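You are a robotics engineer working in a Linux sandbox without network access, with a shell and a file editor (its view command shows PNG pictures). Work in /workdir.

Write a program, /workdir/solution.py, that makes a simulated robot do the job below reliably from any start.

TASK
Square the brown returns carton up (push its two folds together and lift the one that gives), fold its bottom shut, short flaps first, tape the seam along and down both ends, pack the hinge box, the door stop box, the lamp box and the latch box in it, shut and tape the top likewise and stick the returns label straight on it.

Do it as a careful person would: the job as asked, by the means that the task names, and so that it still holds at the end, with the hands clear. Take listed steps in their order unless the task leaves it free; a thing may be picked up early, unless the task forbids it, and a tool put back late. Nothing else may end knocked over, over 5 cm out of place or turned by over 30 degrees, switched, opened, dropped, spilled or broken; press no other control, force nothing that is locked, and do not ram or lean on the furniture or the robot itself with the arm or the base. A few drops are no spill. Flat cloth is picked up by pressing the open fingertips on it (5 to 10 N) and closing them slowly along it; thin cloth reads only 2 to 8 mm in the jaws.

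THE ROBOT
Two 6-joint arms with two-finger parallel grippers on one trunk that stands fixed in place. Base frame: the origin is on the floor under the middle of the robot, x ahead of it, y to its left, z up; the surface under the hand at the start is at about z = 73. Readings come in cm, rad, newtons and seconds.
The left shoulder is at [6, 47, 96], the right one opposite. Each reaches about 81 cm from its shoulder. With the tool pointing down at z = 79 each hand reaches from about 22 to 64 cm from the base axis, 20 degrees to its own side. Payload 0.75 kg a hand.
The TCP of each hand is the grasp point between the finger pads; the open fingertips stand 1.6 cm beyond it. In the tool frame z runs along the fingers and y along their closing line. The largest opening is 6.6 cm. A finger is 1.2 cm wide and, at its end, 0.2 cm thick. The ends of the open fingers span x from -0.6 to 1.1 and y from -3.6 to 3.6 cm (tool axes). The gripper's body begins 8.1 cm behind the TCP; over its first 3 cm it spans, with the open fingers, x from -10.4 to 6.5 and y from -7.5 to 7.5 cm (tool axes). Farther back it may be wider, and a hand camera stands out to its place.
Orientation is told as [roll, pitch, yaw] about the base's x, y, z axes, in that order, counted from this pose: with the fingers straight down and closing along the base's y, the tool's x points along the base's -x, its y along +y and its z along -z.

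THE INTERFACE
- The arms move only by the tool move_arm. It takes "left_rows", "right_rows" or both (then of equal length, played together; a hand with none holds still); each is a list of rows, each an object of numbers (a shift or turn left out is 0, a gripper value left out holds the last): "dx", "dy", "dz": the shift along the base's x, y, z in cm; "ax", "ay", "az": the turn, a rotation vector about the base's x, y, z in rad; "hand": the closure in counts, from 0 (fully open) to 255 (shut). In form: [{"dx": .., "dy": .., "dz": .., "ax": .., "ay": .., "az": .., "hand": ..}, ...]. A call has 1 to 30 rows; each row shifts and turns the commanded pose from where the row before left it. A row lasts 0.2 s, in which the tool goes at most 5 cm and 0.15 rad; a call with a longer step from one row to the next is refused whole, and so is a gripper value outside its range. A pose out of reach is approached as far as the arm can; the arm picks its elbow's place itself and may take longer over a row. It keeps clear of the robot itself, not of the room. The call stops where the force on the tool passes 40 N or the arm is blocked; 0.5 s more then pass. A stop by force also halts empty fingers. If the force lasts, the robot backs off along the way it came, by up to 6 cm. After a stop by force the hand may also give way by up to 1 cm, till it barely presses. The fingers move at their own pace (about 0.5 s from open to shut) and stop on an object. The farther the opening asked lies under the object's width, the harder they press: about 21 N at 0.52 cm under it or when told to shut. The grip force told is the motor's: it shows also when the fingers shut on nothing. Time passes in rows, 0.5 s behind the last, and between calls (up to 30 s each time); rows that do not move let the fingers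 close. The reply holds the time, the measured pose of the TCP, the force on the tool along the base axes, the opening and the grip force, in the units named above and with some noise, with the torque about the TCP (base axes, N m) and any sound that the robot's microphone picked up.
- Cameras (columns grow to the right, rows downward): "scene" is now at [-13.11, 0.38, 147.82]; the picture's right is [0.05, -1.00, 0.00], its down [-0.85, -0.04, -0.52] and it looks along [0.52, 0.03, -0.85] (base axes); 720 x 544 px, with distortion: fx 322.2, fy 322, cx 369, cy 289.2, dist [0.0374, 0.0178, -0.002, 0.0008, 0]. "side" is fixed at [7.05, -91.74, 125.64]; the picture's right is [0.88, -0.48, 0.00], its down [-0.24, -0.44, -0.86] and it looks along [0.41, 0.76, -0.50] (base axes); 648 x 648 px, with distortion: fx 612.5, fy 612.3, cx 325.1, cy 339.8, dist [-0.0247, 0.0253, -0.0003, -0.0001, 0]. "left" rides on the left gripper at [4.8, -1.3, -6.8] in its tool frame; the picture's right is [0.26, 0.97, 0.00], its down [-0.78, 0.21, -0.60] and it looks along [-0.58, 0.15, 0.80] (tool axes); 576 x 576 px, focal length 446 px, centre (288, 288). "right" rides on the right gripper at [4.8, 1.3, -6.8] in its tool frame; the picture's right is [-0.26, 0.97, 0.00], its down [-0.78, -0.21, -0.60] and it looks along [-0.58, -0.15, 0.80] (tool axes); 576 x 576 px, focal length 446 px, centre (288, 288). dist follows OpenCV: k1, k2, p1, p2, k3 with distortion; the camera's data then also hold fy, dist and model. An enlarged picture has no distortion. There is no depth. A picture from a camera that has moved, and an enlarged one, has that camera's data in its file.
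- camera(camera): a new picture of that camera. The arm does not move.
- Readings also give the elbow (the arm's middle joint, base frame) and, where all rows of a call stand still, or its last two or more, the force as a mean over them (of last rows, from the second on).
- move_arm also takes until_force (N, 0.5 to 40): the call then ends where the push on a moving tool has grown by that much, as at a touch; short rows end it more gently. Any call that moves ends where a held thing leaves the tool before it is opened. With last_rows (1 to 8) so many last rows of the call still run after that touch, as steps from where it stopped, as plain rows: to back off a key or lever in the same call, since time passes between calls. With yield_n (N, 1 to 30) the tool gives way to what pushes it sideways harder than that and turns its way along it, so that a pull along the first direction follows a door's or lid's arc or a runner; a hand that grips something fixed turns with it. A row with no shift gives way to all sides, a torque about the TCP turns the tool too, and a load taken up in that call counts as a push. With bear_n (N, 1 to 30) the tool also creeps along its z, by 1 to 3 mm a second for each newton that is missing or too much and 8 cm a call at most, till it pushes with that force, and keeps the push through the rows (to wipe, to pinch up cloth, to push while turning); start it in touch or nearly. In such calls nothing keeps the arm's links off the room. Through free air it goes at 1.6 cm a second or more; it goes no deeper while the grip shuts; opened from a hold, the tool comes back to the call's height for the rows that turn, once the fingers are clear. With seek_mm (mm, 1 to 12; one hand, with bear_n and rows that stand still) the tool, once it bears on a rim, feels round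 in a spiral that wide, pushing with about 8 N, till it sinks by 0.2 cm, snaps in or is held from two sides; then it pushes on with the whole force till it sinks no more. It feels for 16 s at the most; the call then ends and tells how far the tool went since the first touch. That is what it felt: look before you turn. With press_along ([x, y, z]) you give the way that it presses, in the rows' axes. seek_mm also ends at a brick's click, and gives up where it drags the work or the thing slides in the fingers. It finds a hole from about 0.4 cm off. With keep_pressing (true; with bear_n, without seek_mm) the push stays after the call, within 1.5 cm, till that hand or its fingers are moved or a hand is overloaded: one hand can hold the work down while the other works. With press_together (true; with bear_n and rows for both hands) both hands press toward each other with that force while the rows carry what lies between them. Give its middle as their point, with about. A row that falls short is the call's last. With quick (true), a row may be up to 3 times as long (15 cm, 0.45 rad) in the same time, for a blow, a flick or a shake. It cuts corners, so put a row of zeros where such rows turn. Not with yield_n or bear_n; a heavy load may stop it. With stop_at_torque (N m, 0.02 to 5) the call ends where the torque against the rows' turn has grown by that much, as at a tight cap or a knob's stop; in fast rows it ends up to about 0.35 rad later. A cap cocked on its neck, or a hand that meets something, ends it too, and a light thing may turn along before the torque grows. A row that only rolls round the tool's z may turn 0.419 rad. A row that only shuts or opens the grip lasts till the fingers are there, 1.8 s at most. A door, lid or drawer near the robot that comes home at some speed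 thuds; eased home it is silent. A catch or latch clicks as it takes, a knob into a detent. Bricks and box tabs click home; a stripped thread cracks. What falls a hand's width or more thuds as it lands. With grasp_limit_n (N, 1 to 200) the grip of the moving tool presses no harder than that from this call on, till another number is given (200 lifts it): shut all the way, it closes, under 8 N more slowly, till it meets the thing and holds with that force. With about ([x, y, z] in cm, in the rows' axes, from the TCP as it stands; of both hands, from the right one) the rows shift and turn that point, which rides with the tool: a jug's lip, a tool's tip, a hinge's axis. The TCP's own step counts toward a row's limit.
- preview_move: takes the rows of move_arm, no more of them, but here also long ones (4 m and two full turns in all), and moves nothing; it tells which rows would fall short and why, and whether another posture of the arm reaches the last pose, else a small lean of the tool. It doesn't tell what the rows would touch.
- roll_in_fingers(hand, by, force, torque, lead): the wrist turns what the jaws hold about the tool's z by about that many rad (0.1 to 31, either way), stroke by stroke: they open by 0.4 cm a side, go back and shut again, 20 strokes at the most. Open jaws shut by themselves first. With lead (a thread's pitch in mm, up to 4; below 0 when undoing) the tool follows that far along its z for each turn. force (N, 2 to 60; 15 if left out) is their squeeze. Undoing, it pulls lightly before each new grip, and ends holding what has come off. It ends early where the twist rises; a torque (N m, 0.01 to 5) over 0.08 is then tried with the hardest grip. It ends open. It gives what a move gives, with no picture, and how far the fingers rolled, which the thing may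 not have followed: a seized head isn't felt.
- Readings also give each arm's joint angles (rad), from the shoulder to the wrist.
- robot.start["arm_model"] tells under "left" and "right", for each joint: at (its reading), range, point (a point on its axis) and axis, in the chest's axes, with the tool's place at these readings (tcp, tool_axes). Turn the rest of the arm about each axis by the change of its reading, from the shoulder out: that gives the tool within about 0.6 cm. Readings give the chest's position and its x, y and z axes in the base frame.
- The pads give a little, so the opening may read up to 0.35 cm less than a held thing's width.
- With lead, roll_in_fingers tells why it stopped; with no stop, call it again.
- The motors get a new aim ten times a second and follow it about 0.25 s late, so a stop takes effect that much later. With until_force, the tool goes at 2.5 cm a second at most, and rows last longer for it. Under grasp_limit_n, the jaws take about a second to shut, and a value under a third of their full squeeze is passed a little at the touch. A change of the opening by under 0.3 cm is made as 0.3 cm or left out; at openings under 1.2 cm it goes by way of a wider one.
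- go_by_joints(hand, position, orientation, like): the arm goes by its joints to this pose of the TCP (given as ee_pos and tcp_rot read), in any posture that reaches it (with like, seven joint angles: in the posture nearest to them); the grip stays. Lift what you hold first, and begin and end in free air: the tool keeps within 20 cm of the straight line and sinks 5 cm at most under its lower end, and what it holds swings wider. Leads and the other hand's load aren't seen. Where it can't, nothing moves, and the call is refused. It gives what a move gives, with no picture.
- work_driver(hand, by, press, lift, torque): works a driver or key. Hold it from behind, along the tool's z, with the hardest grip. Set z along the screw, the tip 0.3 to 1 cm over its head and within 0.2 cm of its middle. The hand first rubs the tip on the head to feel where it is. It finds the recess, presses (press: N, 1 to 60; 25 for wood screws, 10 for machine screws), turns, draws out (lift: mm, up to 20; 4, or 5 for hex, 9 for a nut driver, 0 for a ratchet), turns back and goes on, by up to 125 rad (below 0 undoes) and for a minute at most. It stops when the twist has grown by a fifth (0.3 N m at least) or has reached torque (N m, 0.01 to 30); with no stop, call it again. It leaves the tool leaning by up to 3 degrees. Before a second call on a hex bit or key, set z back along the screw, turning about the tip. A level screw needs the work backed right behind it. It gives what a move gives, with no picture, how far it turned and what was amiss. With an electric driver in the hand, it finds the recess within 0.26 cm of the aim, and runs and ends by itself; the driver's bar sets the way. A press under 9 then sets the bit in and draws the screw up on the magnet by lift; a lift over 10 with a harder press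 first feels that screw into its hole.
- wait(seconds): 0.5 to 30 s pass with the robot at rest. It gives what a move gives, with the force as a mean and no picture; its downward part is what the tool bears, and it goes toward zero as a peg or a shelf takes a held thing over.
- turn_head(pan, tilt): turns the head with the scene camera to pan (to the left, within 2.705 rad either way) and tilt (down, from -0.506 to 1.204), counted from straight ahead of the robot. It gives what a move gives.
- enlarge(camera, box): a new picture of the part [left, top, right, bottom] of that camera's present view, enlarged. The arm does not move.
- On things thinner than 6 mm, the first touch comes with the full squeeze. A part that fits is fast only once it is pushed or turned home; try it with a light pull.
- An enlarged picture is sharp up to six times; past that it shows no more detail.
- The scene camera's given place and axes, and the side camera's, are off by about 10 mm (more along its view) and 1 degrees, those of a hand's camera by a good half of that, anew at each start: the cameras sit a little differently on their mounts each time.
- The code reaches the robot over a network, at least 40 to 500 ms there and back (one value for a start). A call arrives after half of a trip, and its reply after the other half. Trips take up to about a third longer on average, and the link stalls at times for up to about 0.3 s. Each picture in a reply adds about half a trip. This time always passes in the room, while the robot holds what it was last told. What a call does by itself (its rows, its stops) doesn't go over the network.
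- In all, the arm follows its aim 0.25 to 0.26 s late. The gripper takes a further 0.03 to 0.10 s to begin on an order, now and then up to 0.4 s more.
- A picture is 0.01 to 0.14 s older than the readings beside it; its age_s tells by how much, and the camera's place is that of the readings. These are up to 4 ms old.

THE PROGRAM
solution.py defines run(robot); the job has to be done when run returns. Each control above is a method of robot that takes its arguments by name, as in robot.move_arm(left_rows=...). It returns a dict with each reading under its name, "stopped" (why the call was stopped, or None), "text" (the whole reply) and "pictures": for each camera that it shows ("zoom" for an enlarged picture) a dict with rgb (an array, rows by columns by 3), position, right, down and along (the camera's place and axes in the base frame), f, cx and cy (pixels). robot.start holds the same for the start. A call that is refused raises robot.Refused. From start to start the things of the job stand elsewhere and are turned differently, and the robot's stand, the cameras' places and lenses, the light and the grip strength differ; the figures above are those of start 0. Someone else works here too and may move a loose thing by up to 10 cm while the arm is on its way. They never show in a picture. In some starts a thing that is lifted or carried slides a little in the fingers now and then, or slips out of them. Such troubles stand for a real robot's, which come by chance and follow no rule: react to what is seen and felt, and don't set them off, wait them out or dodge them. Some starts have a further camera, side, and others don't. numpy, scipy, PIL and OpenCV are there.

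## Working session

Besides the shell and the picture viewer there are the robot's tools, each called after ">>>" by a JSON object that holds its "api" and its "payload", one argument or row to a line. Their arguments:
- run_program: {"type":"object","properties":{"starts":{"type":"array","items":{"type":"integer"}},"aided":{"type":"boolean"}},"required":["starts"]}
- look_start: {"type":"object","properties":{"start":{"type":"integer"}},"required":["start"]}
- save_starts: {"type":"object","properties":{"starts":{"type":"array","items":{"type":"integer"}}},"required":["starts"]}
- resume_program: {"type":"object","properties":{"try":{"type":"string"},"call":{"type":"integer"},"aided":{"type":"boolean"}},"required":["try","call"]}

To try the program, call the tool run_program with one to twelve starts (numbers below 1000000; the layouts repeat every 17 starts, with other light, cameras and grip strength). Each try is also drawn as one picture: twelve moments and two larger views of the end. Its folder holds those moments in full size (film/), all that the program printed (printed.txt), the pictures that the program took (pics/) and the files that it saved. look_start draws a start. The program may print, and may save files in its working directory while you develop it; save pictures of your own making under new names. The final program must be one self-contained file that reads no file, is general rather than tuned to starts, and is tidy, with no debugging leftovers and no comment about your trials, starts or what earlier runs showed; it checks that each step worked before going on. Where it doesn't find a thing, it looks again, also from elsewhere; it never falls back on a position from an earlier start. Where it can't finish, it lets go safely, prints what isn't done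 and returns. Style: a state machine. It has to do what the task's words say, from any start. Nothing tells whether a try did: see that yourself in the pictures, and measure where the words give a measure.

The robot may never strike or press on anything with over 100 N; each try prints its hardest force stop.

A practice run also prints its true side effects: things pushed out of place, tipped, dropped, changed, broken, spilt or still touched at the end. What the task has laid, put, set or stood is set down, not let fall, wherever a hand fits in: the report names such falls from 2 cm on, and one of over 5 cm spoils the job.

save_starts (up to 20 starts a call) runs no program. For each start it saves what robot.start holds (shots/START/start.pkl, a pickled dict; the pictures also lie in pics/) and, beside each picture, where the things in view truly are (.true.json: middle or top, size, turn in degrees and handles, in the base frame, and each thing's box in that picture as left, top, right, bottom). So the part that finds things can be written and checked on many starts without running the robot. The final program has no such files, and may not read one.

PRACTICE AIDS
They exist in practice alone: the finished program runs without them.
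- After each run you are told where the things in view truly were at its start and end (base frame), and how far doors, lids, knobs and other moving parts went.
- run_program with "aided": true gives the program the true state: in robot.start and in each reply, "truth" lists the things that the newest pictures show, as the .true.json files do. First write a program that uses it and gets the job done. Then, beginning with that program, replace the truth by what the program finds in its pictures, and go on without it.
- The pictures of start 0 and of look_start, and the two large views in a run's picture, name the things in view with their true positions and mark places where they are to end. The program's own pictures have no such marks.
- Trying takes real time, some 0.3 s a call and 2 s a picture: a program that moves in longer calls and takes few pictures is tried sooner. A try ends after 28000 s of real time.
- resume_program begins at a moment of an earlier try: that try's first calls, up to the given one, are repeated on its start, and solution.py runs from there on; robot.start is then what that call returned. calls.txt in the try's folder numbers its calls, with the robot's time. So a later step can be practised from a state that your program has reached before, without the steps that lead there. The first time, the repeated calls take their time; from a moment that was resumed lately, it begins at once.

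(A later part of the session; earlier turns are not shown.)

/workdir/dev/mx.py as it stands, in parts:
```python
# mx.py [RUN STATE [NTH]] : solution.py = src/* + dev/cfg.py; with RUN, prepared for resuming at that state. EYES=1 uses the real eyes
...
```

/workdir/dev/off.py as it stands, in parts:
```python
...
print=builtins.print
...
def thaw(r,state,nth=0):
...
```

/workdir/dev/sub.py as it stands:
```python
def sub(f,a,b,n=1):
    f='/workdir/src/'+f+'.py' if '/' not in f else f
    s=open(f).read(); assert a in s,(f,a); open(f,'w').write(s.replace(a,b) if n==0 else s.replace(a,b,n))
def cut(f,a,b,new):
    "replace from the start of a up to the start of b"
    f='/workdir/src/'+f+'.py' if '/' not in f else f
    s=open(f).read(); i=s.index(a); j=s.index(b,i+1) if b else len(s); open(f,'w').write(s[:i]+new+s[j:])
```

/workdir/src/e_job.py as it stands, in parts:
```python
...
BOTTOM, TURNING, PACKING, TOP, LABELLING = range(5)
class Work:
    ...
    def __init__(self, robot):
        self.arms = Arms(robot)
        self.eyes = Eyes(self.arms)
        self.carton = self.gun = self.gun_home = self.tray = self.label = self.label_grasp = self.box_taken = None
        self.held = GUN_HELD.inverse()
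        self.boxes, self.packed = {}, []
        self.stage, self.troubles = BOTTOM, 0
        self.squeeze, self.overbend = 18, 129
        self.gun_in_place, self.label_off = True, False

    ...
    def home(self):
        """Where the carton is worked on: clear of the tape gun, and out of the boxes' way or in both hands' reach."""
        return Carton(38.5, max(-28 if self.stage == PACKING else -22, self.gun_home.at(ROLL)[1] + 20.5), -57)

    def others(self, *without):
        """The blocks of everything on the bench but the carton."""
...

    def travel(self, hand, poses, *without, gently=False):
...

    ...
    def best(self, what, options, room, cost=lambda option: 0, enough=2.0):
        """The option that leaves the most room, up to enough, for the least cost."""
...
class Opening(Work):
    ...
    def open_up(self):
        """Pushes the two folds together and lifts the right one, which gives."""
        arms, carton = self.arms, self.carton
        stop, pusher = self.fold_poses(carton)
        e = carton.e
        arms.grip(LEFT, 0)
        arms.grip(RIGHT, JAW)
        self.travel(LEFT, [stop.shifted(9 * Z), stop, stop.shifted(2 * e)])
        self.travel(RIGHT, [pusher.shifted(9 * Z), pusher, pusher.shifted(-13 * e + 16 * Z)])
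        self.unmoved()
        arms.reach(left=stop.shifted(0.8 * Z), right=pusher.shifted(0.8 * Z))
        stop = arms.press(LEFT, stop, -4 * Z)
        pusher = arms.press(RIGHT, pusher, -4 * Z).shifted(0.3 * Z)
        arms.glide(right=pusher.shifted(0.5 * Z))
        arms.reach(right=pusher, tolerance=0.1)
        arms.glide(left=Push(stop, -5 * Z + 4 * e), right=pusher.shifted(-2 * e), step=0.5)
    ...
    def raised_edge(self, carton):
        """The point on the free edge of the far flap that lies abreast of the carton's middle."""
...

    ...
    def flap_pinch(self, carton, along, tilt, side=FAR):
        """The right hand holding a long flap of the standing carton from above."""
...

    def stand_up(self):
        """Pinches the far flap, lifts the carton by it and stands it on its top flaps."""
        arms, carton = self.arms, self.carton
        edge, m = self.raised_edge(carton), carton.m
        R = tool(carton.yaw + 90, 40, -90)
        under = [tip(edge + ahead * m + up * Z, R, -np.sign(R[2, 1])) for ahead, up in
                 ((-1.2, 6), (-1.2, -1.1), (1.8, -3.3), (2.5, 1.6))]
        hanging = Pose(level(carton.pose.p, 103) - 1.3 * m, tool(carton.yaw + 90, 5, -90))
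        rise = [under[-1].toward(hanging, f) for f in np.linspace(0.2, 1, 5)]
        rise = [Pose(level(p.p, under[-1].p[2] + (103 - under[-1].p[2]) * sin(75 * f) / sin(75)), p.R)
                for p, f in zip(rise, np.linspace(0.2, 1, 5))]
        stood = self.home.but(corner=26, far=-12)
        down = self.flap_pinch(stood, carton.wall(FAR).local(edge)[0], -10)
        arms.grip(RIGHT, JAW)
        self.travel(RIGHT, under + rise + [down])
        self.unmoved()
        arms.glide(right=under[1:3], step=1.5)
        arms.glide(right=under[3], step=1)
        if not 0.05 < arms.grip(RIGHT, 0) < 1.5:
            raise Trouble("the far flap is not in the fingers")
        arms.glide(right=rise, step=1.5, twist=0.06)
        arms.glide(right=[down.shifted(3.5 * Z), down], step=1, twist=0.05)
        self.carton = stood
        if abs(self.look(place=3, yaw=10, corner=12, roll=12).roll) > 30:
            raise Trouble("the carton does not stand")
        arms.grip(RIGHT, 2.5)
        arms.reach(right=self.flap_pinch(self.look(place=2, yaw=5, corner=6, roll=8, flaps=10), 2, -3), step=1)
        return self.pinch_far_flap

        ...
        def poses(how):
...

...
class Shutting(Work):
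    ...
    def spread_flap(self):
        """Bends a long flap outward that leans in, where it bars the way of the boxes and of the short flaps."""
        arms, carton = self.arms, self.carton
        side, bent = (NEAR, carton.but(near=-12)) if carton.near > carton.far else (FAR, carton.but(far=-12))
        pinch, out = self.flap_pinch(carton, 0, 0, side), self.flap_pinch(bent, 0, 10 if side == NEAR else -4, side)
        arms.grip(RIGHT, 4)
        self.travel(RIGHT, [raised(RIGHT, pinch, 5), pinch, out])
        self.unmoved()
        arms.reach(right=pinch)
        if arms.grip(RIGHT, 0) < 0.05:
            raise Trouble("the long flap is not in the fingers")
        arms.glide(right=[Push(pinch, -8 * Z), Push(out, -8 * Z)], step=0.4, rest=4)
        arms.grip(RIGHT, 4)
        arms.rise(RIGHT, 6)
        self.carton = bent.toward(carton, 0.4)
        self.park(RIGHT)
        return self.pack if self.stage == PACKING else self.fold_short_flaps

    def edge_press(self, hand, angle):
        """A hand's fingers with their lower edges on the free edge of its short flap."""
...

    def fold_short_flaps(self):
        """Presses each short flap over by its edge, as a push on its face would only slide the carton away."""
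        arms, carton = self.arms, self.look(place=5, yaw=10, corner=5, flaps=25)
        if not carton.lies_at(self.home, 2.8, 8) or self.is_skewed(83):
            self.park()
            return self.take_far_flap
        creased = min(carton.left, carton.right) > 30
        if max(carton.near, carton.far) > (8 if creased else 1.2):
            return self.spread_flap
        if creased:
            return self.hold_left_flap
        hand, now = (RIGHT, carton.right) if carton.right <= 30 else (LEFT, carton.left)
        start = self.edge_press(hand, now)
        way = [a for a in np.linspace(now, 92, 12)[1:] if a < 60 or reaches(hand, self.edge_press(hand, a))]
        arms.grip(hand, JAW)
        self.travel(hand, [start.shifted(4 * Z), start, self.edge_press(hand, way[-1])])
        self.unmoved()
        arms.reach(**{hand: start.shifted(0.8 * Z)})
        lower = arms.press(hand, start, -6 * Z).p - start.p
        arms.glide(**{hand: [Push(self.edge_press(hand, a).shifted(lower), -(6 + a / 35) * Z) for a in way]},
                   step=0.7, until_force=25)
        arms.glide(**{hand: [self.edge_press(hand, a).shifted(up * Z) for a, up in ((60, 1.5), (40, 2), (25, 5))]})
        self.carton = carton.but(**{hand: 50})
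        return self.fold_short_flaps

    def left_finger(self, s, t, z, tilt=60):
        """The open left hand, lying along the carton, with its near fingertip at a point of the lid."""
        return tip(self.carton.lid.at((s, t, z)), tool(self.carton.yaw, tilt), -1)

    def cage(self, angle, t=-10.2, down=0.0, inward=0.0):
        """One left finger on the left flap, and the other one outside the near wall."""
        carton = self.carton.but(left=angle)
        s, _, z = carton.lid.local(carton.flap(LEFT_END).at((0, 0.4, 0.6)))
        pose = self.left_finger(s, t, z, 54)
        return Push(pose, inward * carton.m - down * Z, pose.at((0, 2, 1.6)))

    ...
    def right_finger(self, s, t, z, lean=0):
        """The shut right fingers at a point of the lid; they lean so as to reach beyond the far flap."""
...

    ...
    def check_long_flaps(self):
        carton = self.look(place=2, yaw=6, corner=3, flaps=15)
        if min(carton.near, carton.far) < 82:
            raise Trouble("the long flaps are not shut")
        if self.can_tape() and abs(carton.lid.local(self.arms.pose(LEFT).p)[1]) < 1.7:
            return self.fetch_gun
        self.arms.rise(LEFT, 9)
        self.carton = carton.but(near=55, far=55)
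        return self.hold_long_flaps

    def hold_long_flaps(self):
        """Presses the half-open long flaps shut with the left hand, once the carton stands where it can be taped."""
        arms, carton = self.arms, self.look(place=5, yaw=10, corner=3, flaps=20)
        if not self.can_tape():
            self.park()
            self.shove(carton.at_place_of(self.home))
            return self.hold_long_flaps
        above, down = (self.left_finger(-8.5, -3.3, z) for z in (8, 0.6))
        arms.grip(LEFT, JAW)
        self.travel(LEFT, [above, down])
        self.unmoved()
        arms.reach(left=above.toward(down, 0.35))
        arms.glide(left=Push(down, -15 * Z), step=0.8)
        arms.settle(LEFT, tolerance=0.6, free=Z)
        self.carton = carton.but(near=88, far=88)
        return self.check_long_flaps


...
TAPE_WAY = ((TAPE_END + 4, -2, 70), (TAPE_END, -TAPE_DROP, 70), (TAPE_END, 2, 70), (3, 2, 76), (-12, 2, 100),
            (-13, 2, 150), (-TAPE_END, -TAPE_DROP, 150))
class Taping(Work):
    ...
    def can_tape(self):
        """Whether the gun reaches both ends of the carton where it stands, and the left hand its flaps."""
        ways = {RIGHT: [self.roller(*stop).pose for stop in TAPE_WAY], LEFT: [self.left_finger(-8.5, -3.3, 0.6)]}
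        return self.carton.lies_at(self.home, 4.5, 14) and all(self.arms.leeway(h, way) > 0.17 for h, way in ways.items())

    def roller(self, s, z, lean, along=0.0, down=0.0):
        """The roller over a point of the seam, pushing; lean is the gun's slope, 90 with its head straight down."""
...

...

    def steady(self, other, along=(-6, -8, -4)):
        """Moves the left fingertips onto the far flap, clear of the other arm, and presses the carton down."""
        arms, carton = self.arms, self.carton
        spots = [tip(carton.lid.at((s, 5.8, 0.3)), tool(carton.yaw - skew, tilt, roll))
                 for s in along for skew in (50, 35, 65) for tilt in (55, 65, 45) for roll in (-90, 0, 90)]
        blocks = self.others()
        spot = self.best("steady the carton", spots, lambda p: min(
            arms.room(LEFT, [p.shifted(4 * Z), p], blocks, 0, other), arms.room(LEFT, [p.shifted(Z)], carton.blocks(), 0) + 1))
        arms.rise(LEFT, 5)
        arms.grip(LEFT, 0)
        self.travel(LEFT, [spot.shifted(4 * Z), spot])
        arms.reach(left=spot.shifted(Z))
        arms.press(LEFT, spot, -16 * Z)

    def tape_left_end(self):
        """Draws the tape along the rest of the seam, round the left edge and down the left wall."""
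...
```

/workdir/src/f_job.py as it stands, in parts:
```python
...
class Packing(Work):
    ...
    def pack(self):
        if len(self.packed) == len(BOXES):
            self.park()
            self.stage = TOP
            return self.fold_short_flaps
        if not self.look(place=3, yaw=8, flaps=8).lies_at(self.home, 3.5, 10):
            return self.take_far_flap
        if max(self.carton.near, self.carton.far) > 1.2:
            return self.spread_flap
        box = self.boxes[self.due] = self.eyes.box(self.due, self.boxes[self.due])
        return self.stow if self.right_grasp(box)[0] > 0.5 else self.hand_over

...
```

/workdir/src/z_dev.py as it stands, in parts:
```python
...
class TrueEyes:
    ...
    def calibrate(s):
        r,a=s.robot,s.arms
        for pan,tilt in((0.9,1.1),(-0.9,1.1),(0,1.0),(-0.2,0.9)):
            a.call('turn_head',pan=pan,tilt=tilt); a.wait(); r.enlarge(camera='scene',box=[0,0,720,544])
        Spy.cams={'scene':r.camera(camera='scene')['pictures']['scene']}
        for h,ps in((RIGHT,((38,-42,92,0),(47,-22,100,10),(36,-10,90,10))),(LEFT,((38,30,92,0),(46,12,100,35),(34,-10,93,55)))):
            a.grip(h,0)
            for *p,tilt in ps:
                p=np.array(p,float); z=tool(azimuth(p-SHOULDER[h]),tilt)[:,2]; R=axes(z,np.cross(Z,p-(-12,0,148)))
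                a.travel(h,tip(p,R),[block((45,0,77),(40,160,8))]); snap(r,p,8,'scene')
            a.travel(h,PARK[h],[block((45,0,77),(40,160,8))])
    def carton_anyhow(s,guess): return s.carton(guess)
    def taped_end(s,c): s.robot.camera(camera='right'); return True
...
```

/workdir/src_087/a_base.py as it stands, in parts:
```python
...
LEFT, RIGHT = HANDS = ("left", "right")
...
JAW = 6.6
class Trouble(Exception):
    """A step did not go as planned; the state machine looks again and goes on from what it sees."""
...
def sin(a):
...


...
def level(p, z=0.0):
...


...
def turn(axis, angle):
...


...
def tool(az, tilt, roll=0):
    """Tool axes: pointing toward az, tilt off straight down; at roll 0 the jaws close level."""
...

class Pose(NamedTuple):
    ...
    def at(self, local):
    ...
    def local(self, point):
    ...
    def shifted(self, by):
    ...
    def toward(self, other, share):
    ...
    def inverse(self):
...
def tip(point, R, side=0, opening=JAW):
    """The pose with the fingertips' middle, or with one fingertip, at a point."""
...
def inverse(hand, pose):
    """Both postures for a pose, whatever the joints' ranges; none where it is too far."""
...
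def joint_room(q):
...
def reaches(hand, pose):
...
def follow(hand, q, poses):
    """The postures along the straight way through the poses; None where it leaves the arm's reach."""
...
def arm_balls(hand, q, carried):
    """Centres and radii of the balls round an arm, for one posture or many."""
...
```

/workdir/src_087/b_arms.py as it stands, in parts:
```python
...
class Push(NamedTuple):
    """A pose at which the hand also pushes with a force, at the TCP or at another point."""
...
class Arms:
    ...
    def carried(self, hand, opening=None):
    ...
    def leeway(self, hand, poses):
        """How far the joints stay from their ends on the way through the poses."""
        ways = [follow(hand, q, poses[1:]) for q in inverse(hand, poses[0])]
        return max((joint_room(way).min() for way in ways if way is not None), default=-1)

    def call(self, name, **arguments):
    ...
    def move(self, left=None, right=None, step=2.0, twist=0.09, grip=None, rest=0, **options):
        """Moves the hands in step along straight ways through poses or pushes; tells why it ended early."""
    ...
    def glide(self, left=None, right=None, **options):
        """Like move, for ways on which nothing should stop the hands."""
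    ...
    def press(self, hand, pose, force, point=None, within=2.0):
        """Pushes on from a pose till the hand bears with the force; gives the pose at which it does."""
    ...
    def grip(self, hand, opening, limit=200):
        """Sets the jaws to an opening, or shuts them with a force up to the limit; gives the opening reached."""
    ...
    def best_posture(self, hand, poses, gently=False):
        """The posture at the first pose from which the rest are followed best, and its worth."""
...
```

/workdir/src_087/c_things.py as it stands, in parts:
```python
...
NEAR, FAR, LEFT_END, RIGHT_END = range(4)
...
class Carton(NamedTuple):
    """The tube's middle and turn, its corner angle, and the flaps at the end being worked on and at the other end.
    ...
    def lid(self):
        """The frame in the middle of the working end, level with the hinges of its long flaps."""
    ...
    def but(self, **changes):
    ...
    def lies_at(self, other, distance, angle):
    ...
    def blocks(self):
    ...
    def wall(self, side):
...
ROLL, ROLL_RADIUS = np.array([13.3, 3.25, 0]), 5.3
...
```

```bash
cd /workdir; python3 - <<'E'
exec(open('dev/sub.py').read())
sub('src/b_arms.py','''        """How far the joints stay from their ends on the way through the poses."""
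        ways = [follow(hand, q, poses[1:]) for q in inverse(hand, poses[0])]
        return max((joint_room(way).min() for way in ways if way is not None), default=-1)
''','''        """How far the joints stay from their ends, and the wrist from being straight, on the way through the poses."""
        ways = [follow(hand, q, poses[1:]) for q in inverse(hand, poses[0])]
        return max((min(joint_room(way).min(), abs(way[:, 4]).min()) for way in ways if way is not None), default=-1)
''')
cut('src/e_job.py','    def stand_up(self):','        arms.grip(RIGHT, JAW)\n        self.travel(RIGHT, under','''    def stand_up_way(self, stood, skew):
        """The right hand's way under the far flap, up with the carton and down to where it stands."""
        carton = self.carton
        edge, m = self.raised_edge(carton), carton.m
        R, skewed = tool(carton.yaw + 90, 40, -90), turn(Y, skew)
        under = [tip(edge + ahead * m + up * Z, R @ skewed, -np.sign(R[2, 1])) for ahead, up in
                 ((-1.2, 6), (-1.2, -1.1), (1.8, -3.3), (2.5, 1.6))]
        hanging = Pose(level(carton.pose.p, 103) - 1.3 * m, tool(carton.yaw + 90, 5, -90) @ skewed)
        rise = [(under[-1].toward(hanging, f), sin(75 * f) / sin(75)) for f in np.linspace(0.2, 1, 5)]
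        rise = [Pose(level(pose.p, under[-1].p[2] + share * (103 - under[-1].p[2])), pose.R) for pose, share in rise]
        down = self.flap_pinch(stood, carton.wall(FAR).local(edge)[0], -10)
        return under, rise, [Pose(down.p, down.R @ skewed)]

    def stand_up(self):
        """Pinches the far flap, lifts the carton by it and stands it on its top flaps."""
        arms, stood = self.arms, self.home.but(corner=26, far=-12)
        skew = self.best("take the far flap", (0, 15, 28), lambda s: 6 * arms.leeway(RIGHT, sum(self.stand_up_way(stood, s), [])),
                         lambda s: s / 80)
        under, rise, (down,) = self.stand_up_way(stood, skew)
''')
cut('src/e_job.py','    def left_finger(','    def cage(','''    def left_finger(self, s, t, z):
        """The open left hand with its near fingertip at t across the lid and its far one at s along it.

        It points askew to the carton, which keeps the wrist from being straight.
        """
        skew = np.clip(-39 - self.carton.yaw, 0, 32)
        return tip(self.carton.lid.at((s + JAW * sin(skew), t, z)), tool(self.carton.yaw + skew, 58), -1)

''')
sub('src/e_job.py','pose = self.left_finger(s, t, z, 54)','pose = tip(carton.lid.at((s, t, z)), tool(carton.yaw, 52), -1)')
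sub('src/e_job.py',"abs(carton.lid.local(self.arms.pose(LEFT).p)[1]) < 1.7","abs(carton.lid.local(self.arms.pose(LEFT).at(1.6 * Z))[1]) < 1.9")
cut('src/e_job.py','    def steady(','        blocks = self.others()\n        spot =','''    def steadying(self, s, t, skew, tilt, roll):
        return tip(self.carton.lid.at((s, t, 0.3)), tool(self.carton.yaw - skew, tilt, roll))

    def steady(self, other):
        """Moves the left fingertips onto the far flap, clear of the other arm, and presses the carton down."""
        arms, carton = self.arms, self.carton
        spots = itertools.product((-6, -8, -10), (5.8, 7), (50, 35, 65), (55, 65, 45, 75), (-90, 0, 90))
''')
cut('src/e_job.py','        blocks = self.others()\n        spot =','        arms.rise(LEFT, 5)','''        blocks = self.others()

        def room(how):
            pose = self.steadying(*how)
            return min(arms.room(LEFT, [pose.shifted(4 * Z), pose], blocks, 0, other),
                       arms.room(LEFT, [pose.shifted(Z)], carton.blocks(), 0) + 1)

        spot = self.steadying(*self.best("steady the carton", [how for how in spots if reaches(LEFT, self.steadying(*how))],
                                         room, lambda how: (how[1] - 5.8) / 4 + abs(how[3] - 55) / 60, 1.4))
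''')
sub('src/e_job.py','''        ways = {RIGHT: [self.roller(*stop).pose for stop in TAPE_WAY], LEFT: [self.left_finger(-8.5, -3.3, 0.6)]}
        return self.carton.lies_at(self.home, 4.5, 14) and all(self.arms.leeway(h, way) > 0.17 for h, way in ways.items())
''','''        ways = ((RIGHT, [self.roller(*stop).pose for stop in TAPE_WAY]), (LEFT, [self.left_finger(-9.5, -3.3, 0.6)]),
                (LEFT, [self.steadying(-10, 7, 42, 72, 0)]))
        return self.carton.lies_at(self.home, 4.5, 14) and all(self.arms.leeway(*way) > 0.15 for way in ways)
''')
sub('src/e_job.py','self.left_finger(-8.5, -3.3, z)','self.left_finger(-9.5, -3.3, z)')
sub('src/e_job.py','''        side, bent = (NEAR, carton.but(near=-12)) if carton.near > carton.far else (FAR, carton.but(far=-12))
''','''        angle, self.spread = -self.spread, min(self.spread + 5, 30)
        side, bent = (NEAR, carton.but(near=angle)) if carton.near > carton.far else (FAR, carton.but(far=angle))
''')
sub('src/e_job.py','self.flap_pinch(bent, 0, 10 if side == NEAR else -4, side)','self.flap_pinch(bent, 0, -0.8 * angle if side == NEAR else 0.4 * angle, side)')
sub('src/e_job.py','self.squeeze, self.overbend = 18, 129','self.squeeze, self.overbend, self.spread, self.lean = 18, 129, 15, 3.5')
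sub('src/e_job.py','(8 if creased else 1.2)','(8 if creased else self.lean)')
sub('src/f_job.py','self.carton.far) > 1.2','self.carton.far) > 3.5')
sub('src/e_job.py','''        lower = arms.press(hand, start, -6 * Z).p - start.p
        arms.glide(**{hand: [Push(self.edge_press(hand, a).shifted(lower), -(6 + a / 35) * Z) for a in way]},
                   step=0.7, until_force=25)
''','''        lower = arms.press(hand, start, -7 * Z).p - start.p
        if arms.move(**{hand: [Push(self.edge_press(hand, a).shifted(lower), -(7 + a / 50) * Z) for a in way]},
                     step=0.7, until_force=25):
            self.lean -= 2
            raise Trouble(f"the {hand} flap does not give")
''')
E
cat > dev/t5.py <<'E'
exec(open('/workdir/dev/off.py').read())
np.set_printoptions(precision=2,suppress=True,linewidth=200)
j,T=thaw('088_start6','fetch_gun'); a=j.arms; c0=j.carton
for top in(0,1):
 for x,y in((38.5,-22),(40.5,-22),(38.5,-25),(40.5,-25),(36.5,-19)):
  o=[]
  for yaw in(-48,-57,-63,-69):
    c=j.carton=c0.but(x=x,y=y,yaw=yaw,**({f'other_{k}':90 for k in('near','far','left','right')} if top else {}))
    w=[j.cage(97,-9.1).pose,j.cage(60).pose,j.left_finger(-9,-10.4,6),j.left_finger(-9.7,-10,5.8),j.left_finger(-9.7,-3.3,.6)]
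    q,_=a.best_posture(RIGHT,[j.right_finger(-4.5,3.5,.2)]); other=arm_balls(RIGHT,q,a.carried(RIGHT,0))
    o.append(f'{int(j.can_tape())} {a.leeway(LEFT,w):.2f} {a.room(LEFT,w[2:],[],other=other):4.1f}')
  print(top,x,y,' | '.join(o))
E
python3 dev/t5.py
```

```text
0 38.5 -22 1 0.34  1.8 | 1 0.41  2.0 | 1 0.34  2.1 | 0 0.29  2.4
0 40.5 -22 1 0.32  1.8 | 1 0.39  2.0 | 1 0.35  2.1 | 0 0.32  2.4
0 38.5 -25 1 -1.00 -99.0 | 1 0.22  2.0 | 1 0.27  2.1 | 0 0.32  2.4
0 40.5 -25 1 -1.00 -99.0 | 1 0.18  2.0 | 1 0.25  2.1 | 0 0.29  2.4
0 36.5 -19 1 0.48  1.8 | 1 0.38  2.0 | 0 0.27  2.1 | 0 0.20  2.4
1 38.5 -22 1 0.22  1.8 | 1 0.31  2.0 | 1 0.19  2.1 | 0 0.11  2.4
1 40.5 -22 1 0.20  1.8 | 1 0.29  2.0 | 0 0.19  2.1 | 0 0.14  2.4
1 38.5 -25 1 0.07  1.0 | 1 0.17  2.0 | 0 0.21  2.1 | 0 0.21  2.4
1 40.5 -25 1 0.04  0.7 | 0 0.15  1.8 | 0 0.19  2.1 | 0 0.21  2.4
1 36.5 -19 1 0.35  1.8 | 1 0.27  2.0 | 0 0.14  2.1 | 0 0.02  2.4
```

```bash
cd /workdir; python3 - <<'E'
exec(open('dev/sub.py').read())
sub('src/e_job.py','''        ways = ((RIGHT, [self.roller(*stop).pose for stop in TAPE_WAY]), (LEFT, [self.left_finger(-9.5, -3.3, 0.6)]),
                (LEFT, [self.steadying(-10, 7, 42, 72, 0)]))
        return self.carton.lies_at(self.home, 4.5, 14) and all(self.arms.leeway(*way) > 0.15 for way in ways)
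''','''        ways = {RIGHT: [self.roller(*stop).pose for stop in TAPE_WAY], LEFT: [self.left_finger(-9.5, -3.3, 0.6)]}
        return (self.carton.lies_at(self.home, 4.5, 14) and reaches(LEFT, self.steadying(-10, 7, 40, 75, 0))
                and all(self.arms.leeway(hand, way) > 0.15 for hand, way in ways.items()))
''')
E
python3 dev/t5.py | cut -c1-80; cat > dev/cfg.py <<'E'
STOP=None
LOOPS=14; RECOVER=True
E
python3 - <<'E'
s=open('/workdir/src/z_dev.py').read()
a=s.index("        for h,ps in((RIGHT,((38,-42"); b=s.index("    def carton_anyhow")
open('/workdir/src/z_dev.py','w').write(s[:a]+s[b:])
E
python3 dev/mx.py
```

```text
0 38.5 -22 1 0.34  1.8 | 1 0.41  2.0 | 1 0.34  2.1 | 0 0.29  2.4
0 40.5 -22 1 0.32  1.8 | 1 0.39  2.0 | 1 0.35  2.1 | 0 0.32  2.4
0 38.5 -25 1 -1.00 -99.0 | 1 0.22  2.0 | 1 0.27  2.1 | 0 0.32  2.4
0 40.5 -25 1 -1.00 -99.0 | 1 0.18  2.0 | 1 0.25  2.1 | 0 0.29  2.4
0 36.5 -19 1 0.48  1.8 | 1 0.38  2.0 | 0 0.27  2.1 | 0 0.20  2.4
1 38.5 -22 1 0.22  1.8 | 1 0.31  2.0 | 1 0.19  2.1 | 0 0.11  2.4
1 40.5 -22 1 0.20  1.8 | 1 0.29  2.0 | 1 0.19  2.1 | 0 0.14  2.4
1 38.5 -25 1 0.07  1.0 | 1 0.17  2.0 | 0 0.21  2.1 | 0 0.21  2.4
1 40.5 -25 1 0.04  0.7 | 1 0.15  1.8 | 0 0.19  2.1 | 0 0.21  2.4
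1 36.5 -19 1 0.35  1.8 | 1 0.27  2.0 | 0 0.14  2.1 | 0 0.02  2.4
```

```bash
cd /workdir; python3 - <<'E'
exec(open('dev/sub.py').read())
sub('src/e_job.py','''        return Carton(38.5, max(-28 if self.stage == PACKING else -22, self.gun_home.at(ROLL)[1] + 20.5), -57)
''','''        y, yaw = (-28, -57) if self.stage == PACKING else (-22, -55)
        return Carton(38.5, max(y, self.gun_home.at(ROLL)[1] + 20.5), yaw)
''')
E
python3 dev/mx.py
```

```text
(no output)
```

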